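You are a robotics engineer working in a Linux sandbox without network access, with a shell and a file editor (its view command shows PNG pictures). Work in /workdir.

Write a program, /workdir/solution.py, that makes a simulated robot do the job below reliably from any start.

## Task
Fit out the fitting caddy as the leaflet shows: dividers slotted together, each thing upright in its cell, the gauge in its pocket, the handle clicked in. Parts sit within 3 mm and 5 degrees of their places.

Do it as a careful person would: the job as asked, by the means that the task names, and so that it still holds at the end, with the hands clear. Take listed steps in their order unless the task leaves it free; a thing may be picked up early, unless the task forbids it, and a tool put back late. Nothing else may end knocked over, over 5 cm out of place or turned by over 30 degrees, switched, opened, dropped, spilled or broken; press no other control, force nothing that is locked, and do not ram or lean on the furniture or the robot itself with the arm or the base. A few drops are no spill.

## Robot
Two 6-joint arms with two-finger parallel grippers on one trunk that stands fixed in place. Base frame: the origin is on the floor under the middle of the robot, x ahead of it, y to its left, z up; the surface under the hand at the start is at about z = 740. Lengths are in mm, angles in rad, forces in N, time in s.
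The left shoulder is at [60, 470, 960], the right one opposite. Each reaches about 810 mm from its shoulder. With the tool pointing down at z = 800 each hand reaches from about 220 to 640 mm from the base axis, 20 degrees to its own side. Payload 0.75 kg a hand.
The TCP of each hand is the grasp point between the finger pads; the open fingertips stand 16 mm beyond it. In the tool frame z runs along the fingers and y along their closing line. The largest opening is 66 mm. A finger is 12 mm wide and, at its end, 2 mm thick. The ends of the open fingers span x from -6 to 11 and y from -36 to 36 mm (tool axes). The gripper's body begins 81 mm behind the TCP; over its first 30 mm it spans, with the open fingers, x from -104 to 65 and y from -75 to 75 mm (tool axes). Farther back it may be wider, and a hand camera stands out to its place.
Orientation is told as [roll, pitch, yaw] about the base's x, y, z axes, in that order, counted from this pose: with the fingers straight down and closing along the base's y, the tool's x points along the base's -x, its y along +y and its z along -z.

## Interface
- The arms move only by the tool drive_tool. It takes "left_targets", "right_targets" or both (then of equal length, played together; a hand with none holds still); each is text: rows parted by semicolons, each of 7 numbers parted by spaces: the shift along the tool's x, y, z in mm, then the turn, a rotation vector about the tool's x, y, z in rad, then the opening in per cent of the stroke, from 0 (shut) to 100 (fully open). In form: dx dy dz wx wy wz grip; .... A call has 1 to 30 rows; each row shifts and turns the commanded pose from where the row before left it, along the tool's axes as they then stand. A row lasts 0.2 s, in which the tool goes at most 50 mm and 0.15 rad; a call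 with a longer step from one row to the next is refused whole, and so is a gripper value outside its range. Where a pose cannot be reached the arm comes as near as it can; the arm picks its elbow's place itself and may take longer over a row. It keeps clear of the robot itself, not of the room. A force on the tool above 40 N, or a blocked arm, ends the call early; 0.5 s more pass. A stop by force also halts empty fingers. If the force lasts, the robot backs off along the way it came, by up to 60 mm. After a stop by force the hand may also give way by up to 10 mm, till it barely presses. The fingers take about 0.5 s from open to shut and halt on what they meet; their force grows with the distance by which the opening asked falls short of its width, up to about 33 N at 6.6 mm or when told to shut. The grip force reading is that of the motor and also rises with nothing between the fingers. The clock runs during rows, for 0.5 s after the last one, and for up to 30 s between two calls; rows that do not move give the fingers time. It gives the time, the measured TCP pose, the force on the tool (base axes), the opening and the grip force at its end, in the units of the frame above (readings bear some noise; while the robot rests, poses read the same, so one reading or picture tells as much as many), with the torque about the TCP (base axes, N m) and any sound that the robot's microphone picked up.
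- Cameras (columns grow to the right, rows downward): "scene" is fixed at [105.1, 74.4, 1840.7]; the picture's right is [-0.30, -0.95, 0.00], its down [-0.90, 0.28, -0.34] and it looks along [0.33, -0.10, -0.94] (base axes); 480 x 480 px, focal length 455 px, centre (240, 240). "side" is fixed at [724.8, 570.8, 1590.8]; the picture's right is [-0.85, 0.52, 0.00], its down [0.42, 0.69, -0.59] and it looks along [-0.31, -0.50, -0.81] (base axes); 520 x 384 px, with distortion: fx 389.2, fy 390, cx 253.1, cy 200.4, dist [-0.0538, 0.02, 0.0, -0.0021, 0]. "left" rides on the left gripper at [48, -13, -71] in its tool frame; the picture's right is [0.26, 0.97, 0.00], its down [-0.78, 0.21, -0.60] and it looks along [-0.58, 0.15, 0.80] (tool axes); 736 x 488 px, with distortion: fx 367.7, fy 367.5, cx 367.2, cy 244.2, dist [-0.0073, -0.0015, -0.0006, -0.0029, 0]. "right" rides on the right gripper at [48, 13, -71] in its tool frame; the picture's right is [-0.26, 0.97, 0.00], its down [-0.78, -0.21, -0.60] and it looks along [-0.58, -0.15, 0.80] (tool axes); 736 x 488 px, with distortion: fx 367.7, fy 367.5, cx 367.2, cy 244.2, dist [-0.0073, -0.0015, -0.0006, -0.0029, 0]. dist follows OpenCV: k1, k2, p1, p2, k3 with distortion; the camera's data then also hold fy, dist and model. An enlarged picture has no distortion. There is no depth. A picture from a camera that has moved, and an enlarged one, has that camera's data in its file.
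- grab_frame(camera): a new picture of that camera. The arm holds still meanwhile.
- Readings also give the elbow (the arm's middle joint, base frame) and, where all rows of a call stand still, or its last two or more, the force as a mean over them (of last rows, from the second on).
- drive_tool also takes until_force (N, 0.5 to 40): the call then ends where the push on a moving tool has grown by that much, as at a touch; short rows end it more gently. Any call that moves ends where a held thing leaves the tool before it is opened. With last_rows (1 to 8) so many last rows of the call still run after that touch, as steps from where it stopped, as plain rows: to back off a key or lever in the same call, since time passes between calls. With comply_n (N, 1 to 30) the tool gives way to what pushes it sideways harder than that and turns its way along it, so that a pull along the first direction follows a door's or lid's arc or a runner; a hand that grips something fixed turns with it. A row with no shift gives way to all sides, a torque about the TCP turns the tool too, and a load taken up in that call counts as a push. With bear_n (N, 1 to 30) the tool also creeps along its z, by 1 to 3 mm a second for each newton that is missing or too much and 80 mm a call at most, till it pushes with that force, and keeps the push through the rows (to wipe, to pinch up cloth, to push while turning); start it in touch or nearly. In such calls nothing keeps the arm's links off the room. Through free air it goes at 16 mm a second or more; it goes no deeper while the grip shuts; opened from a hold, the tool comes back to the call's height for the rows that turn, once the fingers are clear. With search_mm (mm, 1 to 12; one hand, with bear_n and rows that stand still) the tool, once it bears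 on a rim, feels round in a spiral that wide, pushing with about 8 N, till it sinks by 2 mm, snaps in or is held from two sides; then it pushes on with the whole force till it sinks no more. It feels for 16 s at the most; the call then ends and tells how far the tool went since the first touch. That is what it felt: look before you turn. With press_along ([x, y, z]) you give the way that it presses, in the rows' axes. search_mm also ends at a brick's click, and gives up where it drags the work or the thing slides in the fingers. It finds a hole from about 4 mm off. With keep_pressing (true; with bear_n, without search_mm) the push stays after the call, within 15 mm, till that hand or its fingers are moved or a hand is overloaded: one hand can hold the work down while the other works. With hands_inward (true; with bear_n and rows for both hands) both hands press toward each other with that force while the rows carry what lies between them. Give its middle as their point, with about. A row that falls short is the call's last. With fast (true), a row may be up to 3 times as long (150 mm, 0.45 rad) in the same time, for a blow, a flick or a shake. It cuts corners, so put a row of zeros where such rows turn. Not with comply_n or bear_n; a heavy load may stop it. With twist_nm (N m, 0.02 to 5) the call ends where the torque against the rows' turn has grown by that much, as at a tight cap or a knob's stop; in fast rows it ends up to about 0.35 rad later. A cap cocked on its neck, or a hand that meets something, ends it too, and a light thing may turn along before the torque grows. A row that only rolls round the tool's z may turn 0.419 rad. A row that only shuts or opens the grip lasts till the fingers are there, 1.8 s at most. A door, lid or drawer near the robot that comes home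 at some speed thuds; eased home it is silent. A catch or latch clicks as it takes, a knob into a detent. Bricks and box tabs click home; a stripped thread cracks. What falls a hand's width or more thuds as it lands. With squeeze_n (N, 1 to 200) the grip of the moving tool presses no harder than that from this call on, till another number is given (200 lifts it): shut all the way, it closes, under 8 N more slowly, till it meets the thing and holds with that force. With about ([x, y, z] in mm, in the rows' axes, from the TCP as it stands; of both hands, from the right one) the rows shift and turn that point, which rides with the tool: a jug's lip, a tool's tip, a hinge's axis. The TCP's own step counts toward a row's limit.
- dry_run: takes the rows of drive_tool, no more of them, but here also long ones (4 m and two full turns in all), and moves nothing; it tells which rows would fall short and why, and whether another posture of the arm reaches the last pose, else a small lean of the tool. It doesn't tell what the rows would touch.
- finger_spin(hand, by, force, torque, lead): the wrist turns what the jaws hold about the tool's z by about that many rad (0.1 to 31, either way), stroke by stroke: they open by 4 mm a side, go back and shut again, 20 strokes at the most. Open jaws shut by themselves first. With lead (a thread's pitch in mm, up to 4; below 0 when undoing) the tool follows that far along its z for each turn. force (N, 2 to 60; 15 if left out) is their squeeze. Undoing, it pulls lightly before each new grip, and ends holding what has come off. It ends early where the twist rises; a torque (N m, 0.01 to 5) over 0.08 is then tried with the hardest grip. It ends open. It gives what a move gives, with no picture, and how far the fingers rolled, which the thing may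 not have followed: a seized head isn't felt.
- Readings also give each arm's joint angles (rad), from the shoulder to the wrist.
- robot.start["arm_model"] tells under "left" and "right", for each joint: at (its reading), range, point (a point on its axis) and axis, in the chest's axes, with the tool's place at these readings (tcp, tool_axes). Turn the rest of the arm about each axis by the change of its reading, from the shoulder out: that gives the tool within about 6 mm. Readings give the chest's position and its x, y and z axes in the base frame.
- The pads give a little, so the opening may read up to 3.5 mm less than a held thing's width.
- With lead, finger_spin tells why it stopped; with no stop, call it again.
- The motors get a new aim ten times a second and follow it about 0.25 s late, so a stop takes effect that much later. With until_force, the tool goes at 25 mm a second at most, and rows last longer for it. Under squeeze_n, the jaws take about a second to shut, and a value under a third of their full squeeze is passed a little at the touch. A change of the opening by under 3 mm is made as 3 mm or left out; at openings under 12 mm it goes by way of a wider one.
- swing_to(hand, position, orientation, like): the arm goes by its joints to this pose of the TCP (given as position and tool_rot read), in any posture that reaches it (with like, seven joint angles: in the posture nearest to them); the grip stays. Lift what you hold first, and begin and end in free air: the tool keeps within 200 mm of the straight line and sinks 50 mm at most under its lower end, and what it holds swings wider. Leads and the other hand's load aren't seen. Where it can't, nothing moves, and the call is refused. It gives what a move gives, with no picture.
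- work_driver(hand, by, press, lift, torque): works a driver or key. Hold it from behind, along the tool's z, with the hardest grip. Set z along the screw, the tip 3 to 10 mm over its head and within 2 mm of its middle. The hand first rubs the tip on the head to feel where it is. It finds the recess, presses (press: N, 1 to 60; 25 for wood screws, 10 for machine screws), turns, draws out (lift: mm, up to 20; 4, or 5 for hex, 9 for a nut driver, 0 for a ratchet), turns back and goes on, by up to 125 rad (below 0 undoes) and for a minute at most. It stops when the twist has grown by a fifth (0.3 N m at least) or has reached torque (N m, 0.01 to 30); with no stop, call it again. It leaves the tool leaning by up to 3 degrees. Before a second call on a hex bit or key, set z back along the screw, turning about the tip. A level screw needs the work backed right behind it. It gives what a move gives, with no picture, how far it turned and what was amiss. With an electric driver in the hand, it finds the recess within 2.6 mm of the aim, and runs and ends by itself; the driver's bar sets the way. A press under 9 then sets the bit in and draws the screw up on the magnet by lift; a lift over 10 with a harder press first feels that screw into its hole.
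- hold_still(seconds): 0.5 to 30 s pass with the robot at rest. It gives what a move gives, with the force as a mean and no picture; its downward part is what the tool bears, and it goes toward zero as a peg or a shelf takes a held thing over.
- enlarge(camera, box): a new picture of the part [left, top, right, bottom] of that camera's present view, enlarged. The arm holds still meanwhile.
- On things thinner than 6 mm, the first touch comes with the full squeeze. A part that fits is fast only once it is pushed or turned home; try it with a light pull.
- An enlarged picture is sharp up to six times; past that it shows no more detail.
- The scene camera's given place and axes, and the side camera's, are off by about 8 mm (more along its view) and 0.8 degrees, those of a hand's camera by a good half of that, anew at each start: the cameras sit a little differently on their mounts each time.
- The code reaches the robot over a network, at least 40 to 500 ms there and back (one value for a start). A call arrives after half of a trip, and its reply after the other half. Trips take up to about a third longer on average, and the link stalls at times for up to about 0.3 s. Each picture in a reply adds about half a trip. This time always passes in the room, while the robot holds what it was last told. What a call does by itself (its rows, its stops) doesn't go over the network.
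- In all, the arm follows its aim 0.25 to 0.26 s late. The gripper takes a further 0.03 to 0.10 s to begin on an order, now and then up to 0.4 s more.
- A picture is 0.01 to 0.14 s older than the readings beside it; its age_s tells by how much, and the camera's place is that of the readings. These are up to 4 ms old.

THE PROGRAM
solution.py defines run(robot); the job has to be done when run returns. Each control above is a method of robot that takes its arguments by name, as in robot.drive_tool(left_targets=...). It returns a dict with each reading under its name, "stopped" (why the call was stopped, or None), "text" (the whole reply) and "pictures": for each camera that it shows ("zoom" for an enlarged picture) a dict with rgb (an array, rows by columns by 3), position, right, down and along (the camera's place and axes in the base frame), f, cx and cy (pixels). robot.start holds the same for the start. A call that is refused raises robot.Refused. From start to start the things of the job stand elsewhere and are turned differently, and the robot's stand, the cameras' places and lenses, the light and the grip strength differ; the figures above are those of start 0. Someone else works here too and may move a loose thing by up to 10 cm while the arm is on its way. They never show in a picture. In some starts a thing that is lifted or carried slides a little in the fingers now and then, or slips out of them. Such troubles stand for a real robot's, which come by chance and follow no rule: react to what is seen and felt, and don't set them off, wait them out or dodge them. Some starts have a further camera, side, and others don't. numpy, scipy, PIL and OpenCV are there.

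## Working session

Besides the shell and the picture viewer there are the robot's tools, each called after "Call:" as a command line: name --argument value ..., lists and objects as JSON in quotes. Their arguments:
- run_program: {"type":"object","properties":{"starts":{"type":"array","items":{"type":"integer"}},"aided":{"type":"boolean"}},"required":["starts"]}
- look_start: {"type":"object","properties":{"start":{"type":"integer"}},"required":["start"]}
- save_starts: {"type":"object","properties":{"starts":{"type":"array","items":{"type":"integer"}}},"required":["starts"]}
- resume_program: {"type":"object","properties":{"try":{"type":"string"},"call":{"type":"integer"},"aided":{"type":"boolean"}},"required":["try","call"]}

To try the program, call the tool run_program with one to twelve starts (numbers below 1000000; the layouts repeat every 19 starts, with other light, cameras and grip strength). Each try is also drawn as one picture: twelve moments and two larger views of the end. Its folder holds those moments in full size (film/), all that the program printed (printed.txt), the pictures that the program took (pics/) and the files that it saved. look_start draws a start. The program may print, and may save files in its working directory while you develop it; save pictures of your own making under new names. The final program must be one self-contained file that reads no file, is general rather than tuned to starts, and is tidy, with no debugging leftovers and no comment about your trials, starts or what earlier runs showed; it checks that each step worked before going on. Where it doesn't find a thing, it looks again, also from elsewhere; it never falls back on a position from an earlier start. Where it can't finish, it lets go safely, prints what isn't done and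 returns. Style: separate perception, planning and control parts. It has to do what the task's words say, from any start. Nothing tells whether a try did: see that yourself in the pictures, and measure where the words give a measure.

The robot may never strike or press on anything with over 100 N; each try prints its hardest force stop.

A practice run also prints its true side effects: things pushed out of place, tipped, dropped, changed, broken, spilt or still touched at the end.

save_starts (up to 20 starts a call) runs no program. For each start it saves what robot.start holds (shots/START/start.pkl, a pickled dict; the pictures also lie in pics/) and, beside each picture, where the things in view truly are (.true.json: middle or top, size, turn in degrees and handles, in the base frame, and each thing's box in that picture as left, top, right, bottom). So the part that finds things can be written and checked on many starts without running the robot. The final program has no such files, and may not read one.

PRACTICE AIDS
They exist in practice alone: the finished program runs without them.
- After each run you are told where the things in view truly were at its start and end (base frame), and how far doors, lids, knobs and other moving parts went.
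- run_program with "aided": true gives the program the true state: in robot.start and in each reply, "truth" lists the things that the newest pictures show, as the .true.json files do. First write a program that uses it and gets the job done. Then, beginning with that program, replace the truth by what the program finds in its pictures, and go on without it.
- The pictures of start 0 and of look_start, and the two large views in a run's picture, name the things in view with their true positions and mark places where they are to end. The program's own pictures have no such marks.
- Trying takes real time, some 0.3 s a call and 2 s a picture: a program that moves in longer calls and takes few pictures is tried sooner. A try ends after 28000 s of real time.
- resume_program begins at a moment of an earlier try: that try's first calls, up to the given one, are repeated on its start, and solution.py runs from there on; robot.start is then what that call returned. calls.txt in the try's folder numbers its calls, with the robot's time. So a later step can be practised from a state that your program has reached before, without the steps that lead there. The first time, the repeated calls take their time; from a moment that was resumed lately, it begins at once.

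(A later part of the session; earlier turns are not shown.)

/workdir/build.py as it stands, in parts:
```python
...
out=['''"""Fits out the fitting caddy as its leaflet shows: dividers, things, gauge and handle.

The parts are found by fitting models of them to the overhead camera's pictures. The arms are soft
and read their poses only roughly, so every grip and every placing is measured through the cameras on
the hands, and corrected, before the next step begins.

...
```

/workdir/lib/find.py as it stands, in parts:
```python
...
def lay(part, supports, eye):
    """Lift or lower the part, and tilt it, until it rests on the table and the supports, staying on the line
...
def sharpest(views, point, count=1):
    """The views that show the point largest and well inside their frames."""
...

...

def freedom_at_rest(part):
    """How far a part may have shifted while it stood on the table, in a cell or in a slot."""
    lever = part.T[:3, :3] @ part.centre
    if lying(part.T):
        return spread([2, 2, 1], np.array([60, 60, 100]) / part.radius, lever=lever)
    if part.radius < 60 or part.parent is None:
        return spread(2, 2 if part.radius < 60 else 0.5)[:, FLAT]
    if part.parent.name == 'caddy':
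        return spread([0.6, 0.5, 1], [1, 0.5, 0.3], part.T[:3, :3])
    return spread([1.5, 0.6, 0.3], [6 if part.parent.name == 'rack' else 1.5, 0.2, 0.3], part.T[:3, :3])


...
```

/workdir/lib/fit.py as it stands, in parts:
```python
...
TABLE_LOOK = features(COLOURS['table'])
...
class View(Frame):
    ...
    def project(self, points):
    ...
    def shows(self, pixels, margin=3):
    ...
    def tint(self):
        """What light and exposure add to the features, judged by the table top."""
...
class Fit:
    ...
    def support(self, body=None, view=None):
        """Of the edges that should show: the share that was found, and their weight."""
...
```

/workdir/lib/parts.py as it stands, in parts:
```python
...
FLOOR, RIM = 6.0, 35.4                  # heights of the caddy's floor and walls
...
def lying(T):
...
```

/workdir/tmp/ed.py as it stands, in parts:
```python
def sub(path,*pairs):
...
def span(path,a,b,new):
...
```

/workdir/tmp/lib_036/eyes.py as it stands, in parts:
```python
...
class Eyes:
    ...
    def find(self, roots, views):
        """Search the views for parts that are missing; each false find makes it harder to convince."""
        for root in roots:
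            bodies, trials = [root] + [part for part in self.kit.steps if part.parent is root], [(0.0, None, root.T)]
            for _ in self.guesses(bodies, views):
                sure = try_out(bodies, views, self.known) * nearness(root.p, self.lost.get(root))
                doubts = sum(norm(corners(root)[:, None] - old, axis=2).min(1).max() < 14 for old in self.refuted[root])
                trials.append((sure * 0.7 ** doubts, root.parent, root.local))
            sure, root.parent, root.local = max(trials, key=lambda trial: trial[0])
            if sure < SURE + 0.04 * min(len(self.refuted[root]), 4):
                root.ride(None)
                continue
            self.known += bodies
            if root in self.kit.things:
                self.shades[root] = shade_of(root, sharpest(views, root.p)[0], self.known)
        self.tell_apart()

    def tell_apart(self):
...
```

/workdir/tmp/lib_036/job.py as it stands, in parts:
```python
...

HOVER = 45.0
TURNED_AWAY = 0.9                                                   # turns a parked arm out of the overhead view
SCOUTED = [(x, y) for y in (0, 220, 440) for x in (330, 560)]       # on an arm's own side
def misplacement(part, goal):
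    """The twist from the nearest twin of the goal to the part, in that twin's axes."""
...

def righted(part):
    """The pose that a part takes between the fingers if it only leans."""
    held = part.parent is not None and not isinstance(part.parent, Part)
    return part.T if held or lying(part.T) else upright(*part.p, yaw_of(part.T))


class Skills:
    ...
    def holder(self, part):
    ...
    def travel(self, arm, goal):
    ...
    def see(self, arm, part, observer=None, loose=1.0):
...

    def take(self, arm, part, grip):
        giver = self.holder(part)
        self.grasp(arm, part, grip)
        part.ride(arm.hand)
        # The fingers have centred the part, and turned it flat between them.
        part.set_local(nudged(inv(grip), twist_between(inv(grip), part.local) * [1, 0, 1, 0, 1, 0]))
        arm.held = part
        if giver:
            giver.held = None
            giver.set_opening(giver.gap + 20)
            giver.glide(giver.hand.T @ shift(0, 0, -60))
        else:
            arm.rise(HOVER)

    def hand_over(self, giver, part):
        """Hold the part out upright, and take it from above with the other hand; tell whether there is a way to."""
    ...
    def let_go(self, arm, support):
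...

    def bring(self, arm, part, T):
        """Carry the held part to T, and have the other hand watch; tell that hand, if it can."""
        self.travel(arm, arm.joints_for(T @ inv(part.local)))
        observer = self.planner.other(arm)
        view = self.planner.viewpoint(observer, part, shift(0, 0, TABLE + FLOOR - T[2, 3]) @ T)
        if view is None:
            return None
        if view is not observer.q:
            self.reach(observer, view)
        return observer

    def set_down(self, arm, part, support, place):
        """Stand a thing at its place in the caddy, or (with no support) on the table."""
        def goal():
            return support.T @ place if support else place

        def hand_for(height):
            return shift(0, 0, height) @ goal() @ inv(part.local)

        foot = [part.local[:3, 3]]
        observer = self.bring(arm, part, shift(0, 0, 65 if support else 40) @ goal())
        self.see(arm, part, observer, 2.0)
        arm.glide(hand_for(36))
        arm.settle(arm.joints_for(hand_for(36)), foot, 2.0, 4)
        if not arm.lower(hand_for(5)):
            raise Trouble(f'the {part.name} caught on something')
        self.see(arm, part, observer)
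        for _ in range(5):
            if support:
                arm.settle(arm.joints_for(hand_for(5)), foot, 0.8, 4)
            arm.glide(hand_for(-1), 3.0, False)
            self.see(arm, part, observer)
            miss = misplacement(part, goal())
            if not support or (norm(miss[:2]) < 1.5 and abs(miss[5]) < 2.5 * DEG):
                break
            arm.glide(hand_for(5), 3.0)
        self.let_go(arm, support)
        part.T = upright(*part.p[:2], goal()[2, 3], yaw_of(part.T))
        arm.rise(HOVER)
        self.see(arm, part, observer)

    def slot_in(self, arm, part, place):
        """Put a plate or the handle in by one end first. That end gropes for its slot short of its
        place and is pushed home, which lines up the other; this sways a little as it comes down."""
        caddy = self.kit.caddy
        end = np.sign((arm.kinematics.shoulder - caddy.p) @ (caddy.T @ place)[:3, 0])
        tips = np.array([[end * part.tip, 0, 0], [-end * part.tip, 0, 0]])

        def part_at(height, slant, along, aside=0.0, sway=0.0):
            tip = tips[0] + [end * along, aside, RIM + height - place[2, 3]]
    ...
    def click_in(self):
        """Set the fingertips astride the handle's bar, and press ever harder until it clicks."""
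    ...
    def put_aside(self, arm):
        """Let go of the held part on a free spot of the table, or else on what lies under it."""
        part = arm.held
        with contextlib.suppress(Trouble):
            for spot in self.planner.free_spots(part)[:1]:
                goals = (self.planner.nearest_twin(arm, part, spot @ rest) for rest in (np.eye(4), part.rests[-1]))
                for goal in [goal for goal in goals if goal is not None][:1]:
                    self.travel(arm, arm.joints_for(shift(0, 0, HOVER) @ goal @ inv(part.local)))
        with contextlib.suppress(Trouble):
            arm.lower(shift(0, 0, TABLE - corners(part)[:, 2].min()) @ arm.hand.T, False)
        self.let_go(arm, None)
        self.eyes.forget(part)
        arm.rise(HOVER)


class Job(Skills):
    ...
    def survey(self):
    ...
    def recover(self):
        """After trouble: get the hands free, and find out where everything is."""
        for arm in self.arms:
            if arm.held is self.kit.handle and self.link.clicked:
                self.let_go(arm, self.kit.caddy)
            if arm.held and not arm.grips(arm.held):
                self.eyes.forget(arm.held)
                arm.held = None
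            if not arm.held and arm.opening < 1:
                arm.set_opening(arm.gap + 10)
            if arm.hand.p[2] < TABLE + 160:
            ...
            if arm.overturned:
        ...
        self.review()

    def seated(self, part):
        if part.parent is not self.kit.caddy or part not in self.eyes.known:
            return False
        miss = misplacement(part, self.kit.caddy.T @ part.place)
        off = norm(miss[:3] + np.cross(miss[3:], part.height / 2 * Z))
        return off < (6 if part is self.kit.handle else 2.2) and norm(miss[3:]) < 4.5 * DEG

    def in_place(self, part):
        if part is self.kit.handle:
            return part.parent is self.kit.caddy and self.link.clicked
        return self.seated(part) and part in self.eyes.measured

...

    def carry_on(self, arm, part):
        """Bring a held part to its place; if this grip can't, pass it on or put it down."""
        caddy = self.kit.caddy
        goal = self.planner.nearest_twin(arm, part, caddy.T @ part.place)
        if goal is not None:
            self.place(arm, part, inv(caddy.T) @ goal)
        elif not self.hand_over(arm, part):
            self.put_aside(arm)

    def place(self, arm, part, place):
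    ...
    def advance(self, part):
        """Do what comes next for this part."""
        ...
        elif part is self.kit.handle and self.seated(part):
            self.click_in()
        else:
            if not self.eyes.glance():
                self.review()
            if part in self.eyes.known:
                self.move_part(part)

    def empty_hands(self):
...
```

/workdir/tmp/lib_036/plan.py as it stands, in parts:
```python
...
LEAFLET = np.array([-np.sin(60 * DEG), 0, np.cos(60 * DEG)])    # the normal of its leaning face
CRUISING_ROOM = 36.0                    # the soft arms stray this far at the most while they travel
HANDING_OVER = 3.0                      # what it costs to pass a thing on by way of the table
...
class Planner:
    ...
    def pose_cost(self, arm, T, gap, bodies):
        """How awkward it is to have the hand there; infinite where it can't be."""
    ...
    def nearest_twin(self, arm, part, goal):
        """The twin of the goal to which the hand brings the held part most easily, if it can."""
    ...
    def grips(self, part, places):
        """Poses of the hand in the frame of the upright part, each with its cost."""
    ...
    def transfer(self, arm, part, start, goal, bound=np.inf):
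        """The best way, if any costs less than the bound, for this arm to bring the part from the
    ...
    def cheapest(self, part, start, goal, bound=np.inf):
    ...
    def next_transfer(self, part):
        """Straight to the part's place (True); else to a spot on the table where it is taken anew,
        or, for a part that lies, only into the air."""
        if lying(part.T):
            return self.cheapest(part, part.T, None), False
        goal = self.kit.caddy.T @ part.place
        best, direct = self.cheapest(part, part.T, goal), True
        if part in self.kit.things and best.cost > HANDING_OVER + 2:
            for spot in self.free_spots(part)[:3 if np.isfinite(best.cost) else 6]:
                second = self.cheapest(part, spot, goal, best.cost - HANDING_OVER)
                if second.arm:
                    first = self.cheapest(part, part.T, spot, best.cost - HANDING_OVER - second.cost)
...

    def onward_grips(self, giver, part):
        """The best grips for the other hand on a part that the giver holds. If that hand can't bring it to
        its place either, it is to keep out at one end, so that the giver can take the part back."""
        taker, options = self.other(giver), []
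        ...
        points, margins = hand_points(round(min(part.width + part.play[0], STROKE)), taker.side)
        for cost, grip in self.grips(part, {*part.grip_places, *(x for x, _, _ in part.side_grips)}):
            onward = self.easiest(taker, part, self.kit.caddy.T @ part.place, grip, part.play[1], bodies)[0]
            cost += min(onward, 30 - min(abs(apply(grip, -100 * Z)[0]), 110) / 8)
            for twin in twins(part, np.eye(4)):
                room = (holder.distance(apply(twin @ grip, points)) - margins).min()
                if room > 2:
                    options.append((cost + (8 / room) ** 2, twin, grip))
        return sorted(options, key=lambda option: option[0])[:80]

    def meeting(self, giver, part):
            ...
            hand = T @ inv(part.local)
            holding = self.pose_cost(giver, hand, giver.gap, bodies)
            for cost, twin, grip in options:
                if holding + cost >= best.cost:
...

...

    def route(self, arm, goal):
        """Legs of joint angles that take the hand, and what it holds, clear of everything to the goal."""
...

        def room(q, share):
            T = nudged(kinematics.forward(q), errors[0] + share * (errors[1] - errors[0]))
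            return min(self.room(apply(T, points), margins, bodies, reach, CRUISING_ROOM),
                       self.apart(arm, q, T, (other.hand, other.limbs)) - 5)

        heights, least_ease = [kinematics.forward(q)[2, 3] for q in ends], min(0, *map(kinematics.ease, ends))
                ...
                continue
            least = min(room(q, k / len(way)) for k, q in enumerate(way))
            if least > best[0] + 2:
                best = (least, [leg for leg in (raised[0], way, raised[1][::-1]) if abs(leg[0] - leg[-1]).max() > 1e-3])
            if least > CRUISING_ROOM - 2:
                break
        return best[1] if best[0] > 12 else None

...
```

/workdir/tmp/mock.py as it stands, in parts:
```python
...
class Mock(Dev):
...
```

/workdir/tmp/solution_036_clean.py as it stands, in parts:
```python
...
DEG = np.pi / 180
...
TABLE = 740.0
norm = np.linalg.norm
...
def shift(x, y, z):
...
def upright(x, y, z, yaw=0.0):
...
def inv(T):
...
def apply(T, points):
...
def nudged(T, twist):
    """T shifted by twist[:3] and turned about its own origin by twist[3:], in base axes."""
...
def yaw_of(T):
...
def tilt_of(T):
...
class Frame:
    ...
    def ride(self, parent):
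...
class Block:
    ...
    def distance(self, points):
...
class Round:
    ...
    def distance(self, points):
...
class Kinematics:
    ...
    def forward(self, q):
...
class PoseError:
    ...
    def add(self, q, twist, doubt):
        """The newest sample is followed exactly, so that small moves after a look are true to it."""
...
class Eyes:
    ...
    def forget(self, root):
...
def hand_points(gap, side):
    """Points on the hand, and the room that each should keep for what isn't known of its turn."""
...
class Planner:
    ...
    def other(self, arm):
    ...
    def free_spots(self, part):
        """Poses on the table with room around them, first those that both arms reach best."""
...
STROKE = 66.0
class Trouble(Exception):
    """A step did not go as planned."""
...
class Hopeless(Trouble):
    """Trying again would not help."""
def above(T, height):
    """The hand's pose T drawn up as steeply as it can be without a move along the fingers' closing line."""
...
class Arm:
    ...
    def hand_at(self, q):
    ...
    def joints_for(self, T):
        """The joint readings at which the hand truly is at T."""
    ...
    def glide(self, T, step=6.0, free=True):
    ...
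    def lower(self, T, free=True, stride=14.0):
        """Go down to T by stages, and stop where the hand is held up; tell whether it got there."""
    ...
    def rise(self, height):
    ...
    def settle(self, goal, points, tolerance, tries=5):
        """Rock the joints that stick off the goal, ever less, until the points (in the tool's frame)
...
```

```bash
cd /workdir/tmp; cat > mock3.py <<'E'
"""lying parts, ideal robot; tells the least distance between the arms"""
import sys,os;sys.path[:0]=[os.environ.get('LIB','/workdir/lib'),'/workdir/tmp']
import job
from mock import *
rng=np.random.default_rng(int(sys.argv[3]) if len(sys.argv)>3 else 1)
for n in eval(sys.argv[1]):
    J=Mock(n);J.out=[];J.survey();J.eyes.glance=lambda:True;K=J.kit
    for a in J.arms:
        def follow(p,f,a=a,old=a.follow):
            o=J.planner.other(a)
            if sys._getframe(1).f_code.co_name=='run':
                P=hand_points(round(a.gap),a.side)[0][::3]
                d=min(min(b.distance(apply(a.kinematics.forward(q),P)).min() for b in (o.hand,o.limbs)) for q in p)
                if d<25: J.out.append('!%s%.0f'%(a.name[0],d))
            old(p,f)
        a.follow=follow
    pa=J.put_aside;J.put_aside=lambda arm:(J.out.append('ASIDE'),setattr(J,'last',arm.held),pa(arm),J.out.append('tilt%.0f'%(tilt_of(J.last.T)/DEG)),J.eyes.known.append(J.last))
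    sd=J.set_down;J.set_down=lambda a,p,s,pl:(J.out.append('cell' if s else 'table'),sd(a,p,s,pl))
    for k,p in enumerate(K.steps):
        if k in eval(sys.argv[2]):
            J.eyes.forget(p);c=p.p
            if p in K.things:
                if rng.random()<.5: c=J.planner.free_spots(p)[rng.integers(3)][:3,3]
                p.T=upright(*c[:2],TABLE,rng.uniform(0,6.3))@p.rests[-1]
            else:
                s=rng.choice([0,np.pi]);p.T=upright(*c[:2],TABLE,yaw_of(p.T)+s)@shift(0,-p.height/2-2,0)@p.rests[-1]
            r=lay(p,[K.rack,K.stand,K.caddy],p.p+1000*Z);J.eyes.known.append(p);J.out=[];t=time.time();c=p.p
            with contextlib.redirect_stdout(io.StringIO()):
                for i in range(7):
                    if not J.in_place(p): J.advance(p)
            print(n,p.name,c[:2].round(),' '.join(J.out),J.in_place(p),'%.0fs'%(time.time()-t),flush=True)
        p.ride(K.caddy);p.local=p.place;J.eyes.measured.add(p)
        if p not in J.eyes.known: J.eyes.known.append(p)
        for a in J.arms: a.held=None
E
export OMP_NUM_THREADS=1; (timeout 200 python mock3.py "[9,9,9,9]" "[13,14]" 2 > m1.txt 2>&1 &); timeout 200 python mock3.py "[9,0,5]" "[5,9,13,16]" 1 > m2.txt 2>&1; cat m1.txt m2.txt
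```

```text
Traceback (most recent call last):
  File "/workdir/tmp/mock3.py", line 7, in <module>
    J=Mock(n);J.out=[];J.survey();J.eyes.glance=lambda:True;K=J.kit
                       ~~~~~~~~^^
  File "/workdir/tmp/mock.py", line 18, in survey
    mine=np.array([F[b.name][:2,3] for b in K.dividers+[K.gauge]+K.things[:9]]);tr=np.array([P[norm(P-m,axis=1).argmin()] for m in mine-np.median([m-P[norm(P-m,axis=1).argmin()] for m in mine[6:]],0)])
                                                                                                                                                            ~^~
ValueError: operands could not be broadcast together with shapes (0,) (2,) 
Traceback (most recent call last):
  File "/workdir/tmp/mock3.py", line 7, in <module>
    J=Mock(n);J.out=[];J.survey();J.eyes.glance=lambda:True;K=J.kit
                       ~~~~~~~~^^
  File "/workdir/tmp/mock.py", line 18, in survey
    mine=np.array([F[b.name][:2,3] for b in K.dividers+[K.gauge]+K.things[:9]]);tr=np.array([P[norm(P-m,axis=1).argmin()] for m in mine-np.median([m-P[norm(P-m,axis=1).argmin()] for m in mine[6:]],0)])
                                                                                                                                                            ~^~
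ValueError: operands could not be broadcast together with shapes (0,) (2,) 
```

```bash
cd /workdir/tmp; cat tr.py; ls ../shots ../shots/9 ../shots/9/pics
```

```text
import json,glob,pickle
def truth(n):
    T={}
    for f in glob.glob(f'shots/{n}/pics/*.true.json'):
        for t in json.load(open(f))['things']:
            T[(t['name'],tuple(t.get('centre',t.get('top',[]))))]=t
    return list(T.values())
if __name__=='__main__':
  names={}
  for n in range(19):
    s=pickle.load(open(f'shots/{n}/start.pkl','rb'))
    print(n,list(s['pictures']),s['left_position'],s['right_position'],[ (c,p['rgb'].shape[:2],p['f']) for c,p in s['pictures'].items()], s['pictures']['scene']['position'])
    for t in truth(n):
        names.setdefault(t['name'],[]).append(t['size'])
        if t['name'] in('fitting caddy','hem gauge') or 'divider' in t['name'] or 'handle' in t['name'] or 'leaf' in t['name']:
            print('   ',t['name'],t['centre'],t['yaw'],t['size'],t['foot_top_z'],{k:v for k,v in t.items() if k not in('name','centre','yaw','size','foot_top_z','box','tilt')})
  for k,v in names.items(): print(k,len(v),set(map(tuple,v)))
../shots:
0
1
10
11
12
13
14
15
16
17
18
2
3
4
5
6
7
8
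9

../shots/9:
pics
start.pkl

../shots/9/pics:
000_left.json
000_left.png
000_left.true.json
000_right.json
000_right.png
000_right.true.json
000_scene.json
000_scene.png
000_scene.true.json
000_side.json
000_side.png
000_side.true.json
```

```bash
cd /workdir; export OMP_NUM_THREADS=1; (timeout 200 python tmp/mock3.py "[9,9,9,9]" "[13,14]" 2 > tmp/m1.txt 2>&1 &); timeout 200 python tmp/mock3.py "[9,0,5]" "[5,9,13,16]" 1 > tmp/m2.txt 2>&1; cat tmp/m1.txt tmp/m2.txt
```

```text
/workdir/tmp/mock3.py:15: UserWarning: Gimbal lock detected. Setting third angle to zero since it is not possible to uniquely determine all angles.
  old(p,f)
/workdir/lib/arm.py:218: UserWarning: Gimbal lock detected. Setting third angle to zero since it is not possible to uniquely determine all angles.
  self.drive([self.kinematics.inverse(self.aim)] * 3)
9 pincushion [291. -24.] r>90/0 l90/0s [no free way for the right hand] True 3s
9 yellow pot [318. -32.] r>90/0 l90/0 cell True 3s
9 pincushion [ 591. -292.] r>102/1 l102/1s !r17 cell True 3s
9 yellow pot [357. -26.] r>90/0 l90/0 cell True 3s
9 pincushion [ 587. -289.] r>102/1 l102/1s !r17 cell True 3s
9 yellow pot [310. -26.] r>90/0 l90/0 cell True 3s
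9 pincushion [278. -41.] r>90/0 l90/0s !r24 cell True 3s
9 yellow pot [510. -95.] r>90/2 l90/2 cell True 3s
/workdir/tmp/mock3.py:15: UserWarning: Gimbal lock detected. Setting third angle to zero since it is not possible to uniquely determine all angles.
  old(p,f)
/workdir/lib/arm.py:218: UserWarning: Gimbal lock detected. Setting third angle to zero since it is not possible to uniquely determine all angles.
  self.drive([self.kinematics.inverse(self.aim)] * 3)
9 black reel [ 416. -228.] r>90/1 l90/1 cell True 3s
9 red reel [ 356. -115.] r>90/1 l90/1 cell True 3s
9 pincushion [334. -70.] r>90/0 l90/0s [no free way for the right hand] True 3s
9 pin pot [323. -49.] r>90/0 l90/0 !r20 cell True 3s
0 black reel [ 384. -401.] r>90/1 l90/1 cell True 3s
0 red reel [ 293. -153.] r>90/1 l90/1 cell True 3s
0 pincushion [285. 148.] l>90/1 r90/1s [no free way for the left hand] True 2s
0 pin pot [ 294. -201.] r>90/0 l90/0s !r22 cell True 3s
5 black reel [ 395. -162.] r>69/2 l69/2 !r-10 cell True 2s
5 red reel [ 348. -192.] r>90/2 l90/2 cell True 3s
5 pincushion [ 540. -421.] r>90/0 l90/0s cell True 3s
5 pin pot [ 481. -580.] r>90/1 l90/1 [no free way for the right hand] True 2s
```

```bash
cd /workdir/tmp; python - <<'E'
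from ed import *
# --- the caddy's way round
sub('find.py',
"""def freedom_at_rest(part):""",'''def pocket_shows(T, views):
    """How much yellower than the table it is where a caddy at T would have its brass pocket."""
    mouth = apply(T, list(itertools.product(range(-75, 76, 3), range(-97, -89), [RIM])))
    view = sharpest(views, mouth.mean(0))[0]
    pixels = view.project(mouth)
    x, y = pixels[view.shows(pixels)].round().astype(int).T
    return (view.image[y, x] - view.tint() - TABLE_LOOK)[:, 2].sum() / max(len(x), 1)


def freedom_at_rest(part):''')
sub('eyes.py',
"""            self.known += bodies
            if root in self.kit.things:
""","""            self.known += bodies
            if root is self.kit.caddy and self.kit.gauge not in bodies:
                root.T = max(root.T, root.T @ upright(0, 0, 0, np.pi), key=lambda T: pocket_shows(T, views))
            if root in self.kit.things:
""")
# --- planning
sub('plan.py',
'''        if lying(part.T):
            return self.cheapest(part, part.T, None), False
        goal = self.kit.caddy.T @ part.place
''','''        goal = self.kit.caddy.T @ part.place
        if lying(part.T):
            options = [(self.transfer(arm, part, part.T, None), self.transfer(self.other(arm), part, goal, None, 8.0))
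                       for arm in self.arms]
            return min(options, key=lambda ways: ways[0].cost + ways[1].cost)[0], False
''',
'''        """Straight to the part's place (True); else to a spot on the table where it is taken anew,
        or, for a part that lies, only into the air."""''',
'''        """Straight to the part's place (True); else to a spot on the table where it is taken anew,
        or, for a part that lies, only into the air, for the other hand to bring it to its place."""''',
'''        its place either, it is to keep out at one end, so that the giver can take the part back."""''',
'''        its place either, it is to keep out at one end of a long part, so that the giver can take that back."""''',
"""            cost += min(onward, 30 - min(abs(apply(grip, -100 * Z)[0]), 110) / 8)
""","""            cost += min(onward, 30 - isinstance(part, Slotted) * min(abs(apply(grip, -100 * Z)[0]), 110) / 8)
""",
"""            holding = self.pose_cost(giver, hand, giver.gap, bodies)
""","""            holding = sum(self.pose_cost(giver, hand @ shift(0, 0, -way), giver.gap, bodies) for way in (0, RETREAT))
""",
"""CRUISING_ROOM = 36.0 ""","""RETREAT = 90.0                          # how far a hand draws back from a part that it has passed on
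CRUISING_ROOM = 36.0 """,
'''    def route(self, arm, goal):''','''    def spot_for(self, arm, part, rest):
        """A pose on a free spot, resting as told, to which the hand can bring the held part; if there is one."""
        goals = (self.nearest_twin(arm, part, spot @ rest) for spot in self.free_spots(part))
        return next((goal for goal in goals if goal is not None), None)

    def route(self, arm, goal):''',
"""        def room(q, share):
            T = nudged(kinematics.forward(q), errors[0] + share * (errors[1] - errors[0]))
            return min(self.room(apply(T, points), margins, bodies, reach, CRUISING_ROOM),
                       self.apart(arm, q, T, (other.hand, other.limbs)) - 5)
""","""        def hand_at(q, share):
            return nudged(kinematics.forward(q), errors[0] + share * (errors[1] - errors[0]))

        def apart(q, share):
            return self.apart(arm, q, hand_at(q, share), (other.hand, other.limbs)) - 5

        def room(q, share):
            cloud = apply(hand_at(q, share), points)
            return min(self.room(cloud, margins, bodies, reach, CRUISING_ROOM), apart(q, share))
""",
"""            least = min(room(q, k / len(way)) for k, q in enumerate(way))
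""","""            least = min(room(q, k / len(way)) for k, q in enumerate(way))
            for share, leg in enumerate(raised):
                gaps = [apart(q, share) for q in leg]
                if min(gaps) < gaps[0] - 2:
                    least = min(least, *gaps)
""")
# --- the job
sub('job.py',
'''    def take(self, arm, part, grip):
''','''    def take(self, arm, part, grip, lift=HOVER):
''',
"""            giver.glide(giver.hand.T @ shift(0, 0, -60))
        else:
            arm.rise(HOVER)
""","""            giver.glide(giver.hand.T @ shift(0, 0, -RETREAT))
        arm.rise(lift)
""",
'''    def bring(self, arm, part, T):
        """Carry the held part to T, and have the other hand watch; tell that hand, if it can."""
        self.travel(arm, arm.joints_for(T @ inv(part.local)))
        observer = self.planner.other(arm)
''','''    def bring(self, arm, part, T):
        """Carry the held part to T, and have it watched."""
        self.travel(arm, arm.joints_for(T @ inv(part.local)))
        return self.watch(arm, part, T)

    def watch(self, arm, part, T):
        """Have the other hand watch the held part come down from T; tell that hand, if it can."""
        observer = self.planner.other(arm)
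''')
span('job.py','''    def set_down(self, arm''','''    def slot_in(''','''    def set_down(self, arm, part, support, place):
        """Stand a thing at its place in the caddy, or (with no support) on the table."""
        def goal():
            return support.T @ place if support else place

        def hand_for(height):
            return shift(0, 0, height) @ goal() @ inv(part.local)

        foot = [part.local[:3, 3]]
        if support and in_cell(part, goal()):
            observer = self.watch(arm, part, goal())
        else:
            observer = self.bring(arm, part, shift(0, 0, 65 if support else 40) @ goal())
            self.see(arm, part, observer, 2.0)
            arm.glide(hand_for(36))
            arm.settle(arm.joints_for(hand_for(36)), foot, 2.0, 4)
            if not arm.lower(hand_for(5)):
                raise Trouble(f'the {part.name} caught on something')
        self.see(arm, part, observer)
        for _ in range(5):
            if support:
                arm.settle(arm.joints_for(hand_for(5)), foot, 0.8, 4)
            arm.glide(hand_for(-1), 3.0, False)
            self.see(arm, part, observer)
            miss = misplacement(part, goal())
            if not support or (norm(miss[:2]) < 1.5 and abs(miss[5]) < 2.5 * DEG):
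                break
            arm.glide(hand_for(5), 3.0)
        self.let_go(arm, support)
        part.T = upright(*part.p[:2], goal()[2, 3], yaw_of(part.T))
        arm.rise(HOVER)
        self.see(arm, part, observer)

''')
sub('job.py',
'''def righted(part):''','''def in_cell(thing, goal):
    """Whether the thing's foot is down in the cell that has the goal for its middle."""
    return norm(thing.p - goal[:3, 3]) < 14 and tilt_of(thing.T) < 12 * DEG


def righted(part):''',
"""            for spot in self.planner.free_spots(part)[:1]:
                goals = (self.planner.nearest_twin(arm, part, spot @ rest) for rest in (np.eye(4), part.rests[-1]))
                for goal in [goal for goal in goals if goal is not None][:1]:
                    self.travel(arm, arm.joints_for(shift(0, 0, HOVER) @ goal @ inv(part.local)))
""","""            goals = (self.planner.spot_for(arm, part, rest) for rest in (np.eye(4), part.rests[-1]))
            for goal in [goal for goal in goals if goal is not None][:1]:
                self.travel(arm, arm.joints_for(shift(0, 0, HOVER) @ goal @ inv(part.local)))
""",
"""            if arm.held is self.kit.handle and self.link.clicked:
""","""            if self.link.clicked and arm.held not in (None, self.kit.gauge):
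""",
"""        miss = misplacement(part, self.kit.caddy.T @ part.place)
        off = norm(miss[:3] + np.cross(miss[3:], part.height / 2 * Z))
        return off < (6 if part is self.kit.handle else 2.2) and norm(miss[3:]) < 4.5 * DEG
""","""        # Parts are set with a margin; once the handle is in, they are touched only if they are out of bounds.
        play = 6 if part is self.kit.handle else 3 if self.link.clicked else 2.2
        miss = misplacement(part, self.kit.caddy.T @ part.place)
        return norm(miss[:3] + np.cross(miss[3:], part.height / 2 * Z)) < play and norm(miss[3:]) < 4.5 * DEG
""",
'''    def carry_on(self, arm, part):
        """Bring a held part to its place; if this grip can't, pass it on or put it down."""
        caddy = self.kit.caddy
        goal = self.planner.nearest_twin(arm, part, caddy.T @ part.place)
        if goal is not None:
            self.place(arm, part, inv(caddy.T) @ goal)
        elif not self.hand_over(arm, part):
            self.put_aside(arm)
''','''    def centre(self, thing):
        """Set a thing that stands in its cell in the middle of it, without lifting it out."""
        caddy = self.kit.caddy
        way = self.planner.cheapest(thing, righted(thing), None)
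        if way.arm is None:
            raise Hopeless(f'no hand can take the {thing.name} in its cell')
        thing.T = way.start
        place = thing.place @ upright(0, 0, 0, yaw_of(inv(thing.place) @ thing.local))
        place = place @ upright(0, 0, 0, -misplacement(thing, caddy.T @ thing.place)[5])
        self.take(way.arm, thing, way.grip, 5.0)
        self.set_down(way.arm, thing, caddy, place)

    def carry_on(self, arm, part):
        """Bring a held part to its place; if this grip can't, stand it on the table, pass it on or put it down."""
        caddy = self.kit.caddy
        goal = self.planner.nearest_twin(arm, part, caddy.T @ part.place)
        spot = self.planner.spot_for(arm, part, np.eye(4)) if goal is None and part in self.kit.things else None
        if goal is not None:
            self.place(arm, part, inv(caddy.T) @ goal)
        elif spot is not None:
            self.set_down(arm, part, None, spot)
        elif not self.hand_over(arm, part):
            self.put_aside(arm)
''',
"""            self.click_in()
        else:
""","""            self.click_in()
        elif part in self.kit.things and in_cell(part, caddy.T @ part.place):
            self.centre(part)
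        elif part in self.kit.things and self.link.clicked:
            raise Hopeless(f'the handle is in the way of the {part.name}')
        else:
""")
E
cd /workdir; export OMP_NUM_THREADS=1; (timeout 250 python -W ignore tmp/mock3.py "[9,9,9,9,1,2,3,4]" "[5,10,13,14]" 2 > tmp/m1.txt 2>&1 &); timeout 250 python -W ignore tmp/mock3.py "[9,0,5,6,7,8,10,11]" "[5,9,13,16]" 1 > tmp/m2.txt 2>&1; sleep 5; cat tmp/m1.txt tmp/m2.txt
```

```text
9 black reel [289. -20.] r>90/1 l90/1 cell True 3s
9 purple reel [322. -29.] r>90/1 l90/1 cell True 4s
9 pincushion [ 591. -292.] r>102/1 l102/1s cell True 4s
9 yellow pot [357. -26.] r>90/0 l90/0 cell True 4s
9 black reel [ 426. -258.] r>90/1 l90/1 cell True 3s
9 purple reel [313. -21.] r>90/1 l90/1 cell True 3s
9 pincushion [278. -41.] r>90/0 l90/0s cell True 4s
9 yellow pot [510. -95.] r>90/2 l90/2 cell True 4s
9 black reel [361. -68.] r>90/1 l90/1 cell True 3s
9 purple reel [ 562. -337.] r>90/1 l90/1 cell True 3s
9 pincushion [ 609. -292.] r>90/2 l90/2s cell True 4s
9 yellow pot [515. -85.] r>78/1 l78/1 !l18 cell True 5s
9 black reel [ 421. -253.] r>90/1 l90/1 cell True 3s
9 purple reel [324. -72.] r>90/1 l90/1 cell True 4s
9 pincushion [ 587. -253.] r>102/1 l102/1s cell True 4s
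9 yellow pot [512. -93.] r>78/2 l78/2 !l18 cell True 5s
1 black reel [ 557. -136.] r>78/1 l78/1 cell True 3s
1 purple reel [ 643. -337.] r>78/1 l78/1 cell True 3s
1 pincushion [ 472. -339.] r>90/0 l90/0s cell True 4s
1 yellow pot [ 620. -237.] r>78/1 l78/1 !l18 cell True 4s
2 black reel [ 645. -455.] r>78/2 l78/2 cell True 3s
2 purple reel [ 422. -432.] r>90/3 l90/3 cell True 3s
2 pincushion [ 338. -110.] r>102/2 l102/2s cell True 5s
2 yellow pot [ 649. -229.] r>78/3 l78/3 !l18 cell True 5s
3 black reel [ 560. -363.] r>90/1 l90/1 cell True 3s
3 purple reel [ 338. -105.] r>90/1 l90/1 cell True 3s
3 pincushion [ 418. -163.] r>90/0 l90/0s cell True 4s
3 yellow pot [ 305. -139.] r>90/0 l90/0 cell True 5s
4 black reel [309. -93.] r>90/1 l90/1 cell True 3s
4 purple reel [271. -51.] r>90/1 l90/1 cell True 3s
4 pincushion [292. -31.] l>78/1 r78/1s !r12 cell True 4s
9 black reel [ 416. -228.] r>90/1 l90/1 cell True 3s
9 red reel [ 356. -115.] r>90/1 l90/1 cell True 3s
9 pincushion [334. -70.] r>90/0 l90/0s cell True 4s
9 pin pot [323. -49.] r>90/0 l90/0 cell True 5s
0 black reel [ 384. -401.] r>90/1 l90/1 cell True 3s
0 red reel [ 293. -153.] r>90/1 l90/1 cell True 3s
0 pincushion [285. 148.] l>90/1 r90/1s cell True 4s
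0 pin pot [ 294. -201.] r>90/0 l90/0s cell True 4s
5 black reel [ 395. -162.] r>69/2 l69/2 cell True 2s
5 red reel [ 348. -192.] r>90/2 l90/2 cell True 3s
5 pincushion [ 540. -421.] r>90/0 l90/0s cell True 4s
5 pin pot [ 481. -580.] r>90/1 l90/1 cell True 3s
6 black reel [357. -72.] r>78/2 l78/2 cell True 3s
6 red reel [ 349. -116.] r>90/1 l90/1 cell True 3s
6 pincushion [ 410. -350.] r>90/0 l90/0s cell True 3s
6 pin pot [ 295. -267.] r>90/0 l90/0 cell True 4s
7 black reel [ 277. -413.] r>102/1 l102/1 cell True 3s
7 red reel [313.  -8.] r>90/1 l90/1 cell True 3s
7 pincushion [ 407. -339.] r>90/0 l90/0s cell True 4s
7 pin pot [ 654. -182.] r>62/3 l62/3s cell True 4s
8 black reel [ 432. -389.] r>90/1 l90/1 cell True 2s
8 red reel [288.  70.] r>78/2 l78/2 cell True 3s
8 pincushion [ 559. -362.] r>90/1 l90/1s cell True 4s
8 pin pot [292.  24.] l>90/0 r90/0 cell True 4s
10 black reel [ 373. -129.] r>90/1 l90/1 cell True 3s
10 red reel [ 421. -189.] r>90/1 l90/1 cell True 3s
10 pincushion [ 353. -106.] r>90/0 l90/0s cell True 4s
10 pin pot [ 324. -151.] r>90/0 l90/0 cell True 4s
11 black reel [ 397. -365.] r>90/1 l90/1 cell True 3s
11 red reel [287.  21.] r>90/1 l90/1 cell True 3s
11 pincushion [ 454. -421.] r>90/0 l90/0s cell True 4s
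11 pin pot [252.  13.] r>90/1 l90/1 cell True 5s
```

```bash
cd /workdir/tmp; python - <<'E'
from ed import *
sub('plan.py',
"""RETREAT = 90.0 ""","""HOVER = 45.0                            # how high over a part the hand comes and goes
RETREAT = 90.0 """,
"""                room = (holder.distance(apply(twin @ grip, points)) - margins).min()
                if room > 2:
""","""                room = (holder.distance(apply(twin @ grip, points)) - margins).min()
                if room > 2 and holder.distance(apply(above(twin @ grip, HOVER), opened)).min() > 24:
""",
"""        for cost, grip in self.grips(part, {*part.grip_places""","""        opened = hand_points(STROKE, taker.side)[0][::3]
        for cost, grip in self.grips(part, {*part.grip_places""")
sub('job.py',
"""HOVER = 45.0
""","",
"""        place = thing.place @ upright(0, 0, 0, yaw_of(inv(thing.place) @ thing.local))
        place = place @ upright(0, 0, 0, -misplacement(thing, caddy.T @ thing.place)[5])
        self.take(way.arm, thing, way.grip, 5.0)
        self.set_down(way.arm, thing, caddy, place)
""","""        turned = yaw_of(inv(goal) @ thing.T) - misplacement(thing, goal)[5]
        self.take(way.arm, thing, way.grip, 5.0)
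        self.set_down(way.arm, thing, caddy, thing.place @ upright(0, 0, 0, turned))
""",
"""        caddy = self.kit.caddy
        way = self.planner.cheapest(thing, righted(thing), None)
""","""        caddy, goal = self.kit.caddy, self.kit.caddy.T @ thing.place
        way = self.planner.cheapest(thing, righted(thing), None)
""",
"""            if self.link.clicked and arm.held not in (None, self.kit.gauge):
""","""            if arm.held is self.kit.handle and self.link.clicked or arm.held in self.kit.things and self.handle_in():
""",
"3 if self.link.clicked else 2.2","3 if self.handle_in() else 2.2",
"elif part in self.kit.things and self.link.clicked:","elif part in self.kit.things and self.handle_in():",
"""    def seated(self, part):""","""    def handle_in(self):
        return self.kit.handle.parent is self.kit.caddy

    def seated(self, part):""",
"return part.parent is self.kit.caddy and self.link.clicked","return self.handle_in() and self.link.clicked")
E
sed -n 1,200p ../lib/geom.py | grep -n -A32 'class Frame'
cd /workdir; export OMP_NUM_THREADS=1; (timeout 280 python -W ignore tmp/mock3.py "[9,2,4,6,12,13]" "[0,1,3,5,10,13,14,17,18]" 2 > tmp/m1.txt 2>&1 &); timeout 280 python -W ignore tmp/mock3.py "[0,5,16,14,15,17]" "[1,2,4,11,14,15,16,17,18]" 1 > tmp/m2.txt 2>&1; sleep 5; cat tmp/m1.txt tmp/m2.txt | grep -vE 'cell True' ; cat tmp/m1.txt tmp/m2.txt | grep -E 'cell True' | grep -E '!|\[no|table|ASIDE'; cat tmp/m?.txt | wc -l
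```

```text
111:class Frame:
112-    """A pose T that may ride on another frame."""
113-
114-    def __init__(self, T=np.eye(4), parent=None):
115-        self.parent = parent
116-        self.T = T
117-
118-    @property
119-    def T(self):
120-        return self.parent.T @ self.local if self.parent else self.local
121-
122-    @T.setter
123-    def T(self, T):
124-        self.set_local(inv(self.parent.T) @ T if self.parent else T)
125-
126-    def set_local(self, T):
127-        self.local = pose(nearest_rotation(T[:3, :3]), T[:3, 3])
128-
129-    @property
130-    def p(self):
131-        return self.T[:3, 3]
132-
133-    def ride(self, parent):
134-        T, self.parent = self.T, parent
135-        self.T = T
136-
137-    def chain(self):
138-        return [self] + (self.parent.chain() if self.parent else [])
9 long divider 1 [436. 405.] l>90/3 r90/3 True 1s
9 long divider 2 [556. 425.] l>90/3 r90/3 True 1s
9 short divider 2 [474. 411.] l>90/2 r90/2 l90/2 True 2s
9 gauge [353. 391.] l>90/2 r90/2 True 2s
9 handle [571. 112.] [no hand can take the handle where it seems to be] True 0s
2 long divider 1 [426. 351.] l>90/3 r90/3 True 1s
2 long divider 2 [556. 343.] l>90/2 r90/2 True 1s
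2 short divider 2 [468. 348.] l>90/2 r90/2 True 1s
0 long divider 2 [522. 330.] l>90/3 r90/3 True 1s
0 short divider 1 [358. 340.] l>90/2 r90/2 True 1s
0 short divider 3 [484. 332.] l>90/2 r90/2 True 1s
0 gauge [316. 342.] l>90/2 r90/2 True 2s
0 handle [528.  22.] [no hand can take the handle where it seems to be] True 0s
5 long divider 2 [651. 324.] l>90/3 r90/3 True 1s
Traceback (most recent call last):
  File "/workdir/tmp/mock3.py", line 30, in <module>
    if not J.in_place(p): J.advance(p)
                          ~~~~~~~~~^^^
  File "/workdir/tmp/mock.py", line 35, in advance
    try: super().advance(p)
         ~~~~~~~~~~~~~~~^^^
  File "/workdir/lib/dbg.py", line 65, in advance
    try: super().advance(part)
         ~~~~~~~~~~~~~~~^^^^^^
  File "/workdir/lib/job.py", line 446, in advance
    self.seek(part if caddy in self.eyes.known else caddy)
    ~~~~~~~~~^^^^^^^^^^^^^^^^^^^^^^^^^^^^^^^^^^^^^^^^^^^^^
  File "/workdir/lib/dbg.py", line 68, in seek
    s.save();print('SEEK',part.name);super().seek(part)
                                     ~~~~~~~~~~~~^^^^^^
  File "/workdir/lib/job.py", line 347, in seek
    self.review()
    ~~~~~~~~~~~^^
  File "/workdir/lib/dbg.py", line 49, in review
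    old={b:b.T for b in s.eyes.known};print('REVIEW c%d'%s.robot.n);super().review()
                                                                    ~~~~~~~~~~~~~~^^
  File "/workdir/lib/job.py", line 341, in review
    views = self.overhead_views()
  File "/workdir/lib/job.py", line 322, in overhead_views
    views = self.eyes.overhead_views()
  File "/workdir/lib/eyes.py", line 66, in overhead_views
    return [self.view('scene')] + [self.view('scene', square + [x, y, 0]) for x, y in TILES]
            ~~~~~~~~~^^^^^^^^^
  File "/workdir/lib/eyes.py", line 36, in view
    view = View(self.link.picture(camera, box), lens.parent)
                ~~~~~~~~~~~~~~~~~^^^^^^^^^^^^^
  File "/workdir/lib/dbg.py", line 16, in picture
    s.pics=s.pics[-9:]+[pic(*a)];return s.pics[-1]
                        ~~~^^^^
  File "/workdir/lib/arm.py", line 46, in picture
    return self.robot.grab_frame(camera=camera)['pictures'][camera]
           ~~~~~~~~~~~~~~~~~~~~~^^^^^^^^^^^^^^^
  File "/workdir/lib/rec.py", line 35, in call
    if s.n>=s.until: raise End('until')
       ^^^^^^^^^^^^
TypeError: '>=' not supported between instances of 'int' and 'function'
65
```

```bash
cd /workdir; sed -i 's/if not J.in_place(p): J.advance(p)/if not J.in_place(p) and p in J.eyes.known: J.advance(p)/' tmp/mock3.py; cat tmp/m1.txt | tail -42 | grep -v 'cell True'; export OMP_NUM_THREADS=1; (LIB=/workdir/tmp/lib_036 timeout 200 python -W ignore tmp/mock3.py "[0,5]" "[1,2,4,11,14,15,16,17,18]" 1 > tmp/m1.txt 2>&1 &); timeout 280 python -W ignore tmp/mock3.py "[0,5,16,14,15,17]" "[1,2,4,11,14,15,16,17,18]" 1 > tmp/m2.txt 2>&1; cat tmp/m1.txt; echo; cat tmp/m2.txt
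```

```text
9 long divider 1 [436. 405.] l>90/3 r90/3 True 1s
9 long divider 2 [556. 425.] l>90/3 r90/3 True 1s
9 short divider 2 [474. 411.] l>90/2 r90/2 l90/2 True 2s
9 gauge [353. 391.] l>90/2 r90/2 True 2s
9 handle [571. 112.] [no hand can take the handle where it seems to be] True 0s
2 long divider 1 [426. 351.] l>90/3 r90/3 True 1s
2 long divider 2 [556. 343.] l>90/2 r90/2 True 1s
2 short divider 2 [468. 348.] l>90/2 r90/2 True 1s
0 long divider 2 [522. 330.] l>90/3 r90/3 True 2s
0 short divider 1 [358. 340.] l>90/2 r90/2 True 2s
0 short divider 3 [484. 332.] l>90/2 r90/2 True 2s
0 needle case [318. 174.] l>90/1 r90/1 cell True 3s
0 yellow pot [334. 184.] l>90/0 r90/0 !l21 cell True 3s
0 chalk box [ 323. -173.] r>90/0 l90/0 [no free way for the right hand] True 1s
0 pin pot [366. 170.] l>90/1 r90/1 [no free way for the left hand] True 3s
0 gauge [316. 342.] l>90/2 r90/2 True 1s
0 handle [528.  22.] [no hand can take the handle where it seems to be] True 0s
5 long divider 2 [651. 324.] l>90/3 r90/3 True 1s
5 short divider 1 [490. 275.] [no hand can take the short divider 1 where it seems to be] False 0s
5 short divider 3 [614. 313.] l>90/2 r90/2 True 1s
5 needle case [ 356. -171.] r>90/1 l90/1 cell True 2s
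5 yellow pot [ 414. -171.] r>90/0 l90/0 !r24 cell True 3s
5 chalk box [ 380. -173.] r>90/0 l90/0 cell True 1s
5 pin pot [ 353. -193.] r>90/0 l90/0 !r22 cell True 2s
5 gauge [453. 264.] l>90/2 r90/2 !l20 True 1s
5 handle [659.  20.] [no hand can take the handle where it seems to be] True 0s
l>90/2 r90/2 True 2s
Traceback (most recent call last):
  File "/workdir/tmp/mock3.py", line 30, in <module>
    if not J.in_place(p) and p in J.eyes.known: J.advance(p)
                          ^^^^^^^^^^^^
  File "/workdir/tmp/mock.py", line 35, in advance
    try: super().advance(p)
         ~~~~~~~~~~~~~~~^^^
  File "/workdir/lib/dbg.py", line 65, in advance
    try: super().advance(part)
         ~~~~~~~~~~~~~~~^^^^^^
  File "/workdir/lib/job.py", line 446, in advance
    self.seek(part if caddy in self.eyes.known else caddy)
    ~~~~~~~~~^^^^^^^^^^^^^^^^^^^^^^^^^^^^^^^^^^^^^^^^^^^^^
  File "/workdir/lib/dbg.py", line 68, in seek
    s.save();print('SEEK',part.name);super().seek(part)
                                     ~~~~~~~~~~~~^^^^^^
  File "/workdir/lib/job.py", line 347, in seek
    self.review()
    ~~~~~~~~~~~^^
  File "/workdir/lib/dbg.py", line 49, in review
    old={b:b.T for b in s.eyes.known};print('REVIEW c%d'%s.robot.n);super().review()
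                                                                    ~~~~~~~~~~~~~~^^
  File "/workdir/lib/job.py", line 341, in review
    views = self.overhead_views()
  File "/workdir/lib/job.py", line 322, in overhead_views
    views = self.eyes.overhead_views()
  File "/workdir/lib/eyes.py", line 66, in overhead_views
    return [self.view('scene')] + [self.view('scene', square + [x, y, 0]) for x, y in TILES]
            ~~~~~~~~~^^^^^^^^^
  File "/workdir/lib/eyes.py", line 36, in view
    view = View(self.link.picture(camera, box), lens.parent)
                ~~~~~~~~~~~~~~~~~^^^^^^^^^^^^^
  File "/workdir/lib/dbg.py", line 16, in picture
    s.pics=s.pics[-9:]+[pic(*a)];return s.pics[-1]
                        ~~~^^^^
  File "/workdir/lib/arm.py", line 46, in picture
    return self.robot.grab_frame(camera=camera)['pictures'][camera]
           ~~~~~~~~~~~~~~~~~~~~~^^^^^^^^^^^^^^^
  File "/workdir/lib/rec.py", line 35, in call
    if s.n>=s.until: raise End('until')
       ^^^^^^^^^^^^
TypeError: '>=' not supported between instances of 'int' and 'function'

0 long divider 2 [522. 330.] l>90/3 r90/3 True 2s
0 short divider 1 [358. 340.] l>90/2 r90/2 True 2s
0 short divider 3 [484. 332.] l>90/2 r90/2 True 2s
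0 needle case [318. 174.] l>90/1 r90/1 cell True 4s
0 yellow pot [334. 184.] l>90/0 r90/0 cell True 5s
0 chalk box [ 323. -173.] r>90/0 l90/0 cell True 2s
0 pin pot [366. 170.] l>90/1 r90/1 cell True 4s
0 gauge [316. 342.] l>90/2 r90/2 True 2s
0 handle [528.  22.] [no hand can take the handle where it seems to be] True 0s
5 long divider 2 [651. 324.] l>90/3 r90/3 True 1s
5 short divider 1 [490. 275.] [no hand can take the short divider 1 where it seems to be] False 0s
5 short divider 3 [614. 313.] l>90/2 r90/2 True 1s
5 needle case [ 356. -171.] r>90/1 l90/1 cell True 2s
5 yellow pot [ 414. -171.] r>90/0 l90/0 cell True 4s
5 chalk box [ 380. -173.] r>90/0 l90/0 cell True 1s
5 pin pot [ 353. -193.] r>90/0 l90/0s cell True 3s
5 gauge [453. 264.] l>90/2 r90/2 True 1s
5 handle [659.  20.] [no hand can take the handle where it seems to be] True 0s
16 long divider 2 [586. 412.] l>90/3 r90/3 True 1s
16 short divider 1 [424. 386.] l>90/2 r90/2 True 1s
16 short divider 3 [545. 405.] l>90/2 r90/2 l90/2 True 2s
16 needle case [360. -99.] r>90/1 l90/1 cell True 3s
16 yellow pot [ 606. -160.] r>69/2 l69/2s cell True 3s
16 chalk box [371. -52.] r>90/0 l90/0 cell True 2s
16 pin pot [ 377. -142.] r>90/1 l90/1 cell True 4s
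16 gauge [382. 379.] l>90/2 r90/2 True 1s
16 handle [ 482. -670.] [no hand can take the handle where it seems to be] True 0s
14 long divider 2 [644. 322.] l>90/4 r90/4 True 1s
14 short divider 1 [480. 331.] l>90/2 r90/2 l90/2 True 2s
14 short divider 3 [606. 324.] l>90/3 r90/3 True 1s
14 needle case [363. -83.] r>90/1 l90/1 cell True 3s
14 yellow pot [ 525. -112.] r>78/1 l78/1s cell True 4s
14 chalk box [332. -40.] r>90/0 l90/0 cell True 2s
14 pin pot [ 394. -210.] r>90/0 l90/0s cell True 3s
14 gauge [438. 334.] l>90/2 r90/2 True 1s
14 handle [608.  95.] [no hand can take the handle where it seems to be] True 0s
15 long divider 2 [708. 430.] [no hand can take the long divider 2 where it seems to be] False 0s
15 short divider 1 [542. 456.] [no hand can take the short divider 1 where it seems to be] False 0s
15 short divider 3 [670. 436.] [no hand can take the short divider 3 where it seems to be] False 0s
15 needle case [ 490. -308.] r>90/1 l90/1 cell True 3s
15 yellow pot [428. -54.] r>90/0 l90/0 cell True 4s
15 chalk box [390. -26.] r>78/12 l78/12s cell True 2s
15 pin pot [351. -92.] r>90/1 l90/1 cell True 4s
15 gauge [500. 462.] l>90/2 r90/2 True 1s
15 handle [625. 129.] [no hand can take the handle where it seems to be] True 0s
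17 long divider 2 [588. 421.] l>90/3 r90/3 True 1s
17 short divider 1 [438. 356.] l>90/2 r90/2 l90/2 True 2s
17 short divider 3 [550. 405.] l>90/2 r90/2 True 1s
17 needle case [500.  28.] [no hand can take the needle case where it seems to be] False 1s
17 yellow pot [ 578. -141.] r>102/3 l102/3 cell True 4s
17 chalk box [ 330. -102.] r>90/0 l90/0 cell True 2s
17 pin pot [ 389. -157.] r>90/0 l90/0 cell True 4s
17 gauge [399. 339.] l>90/2 r90/2 True 1s
17 handle [568.  87.] [no hand can take the handle where it seems to be] True 0s
```

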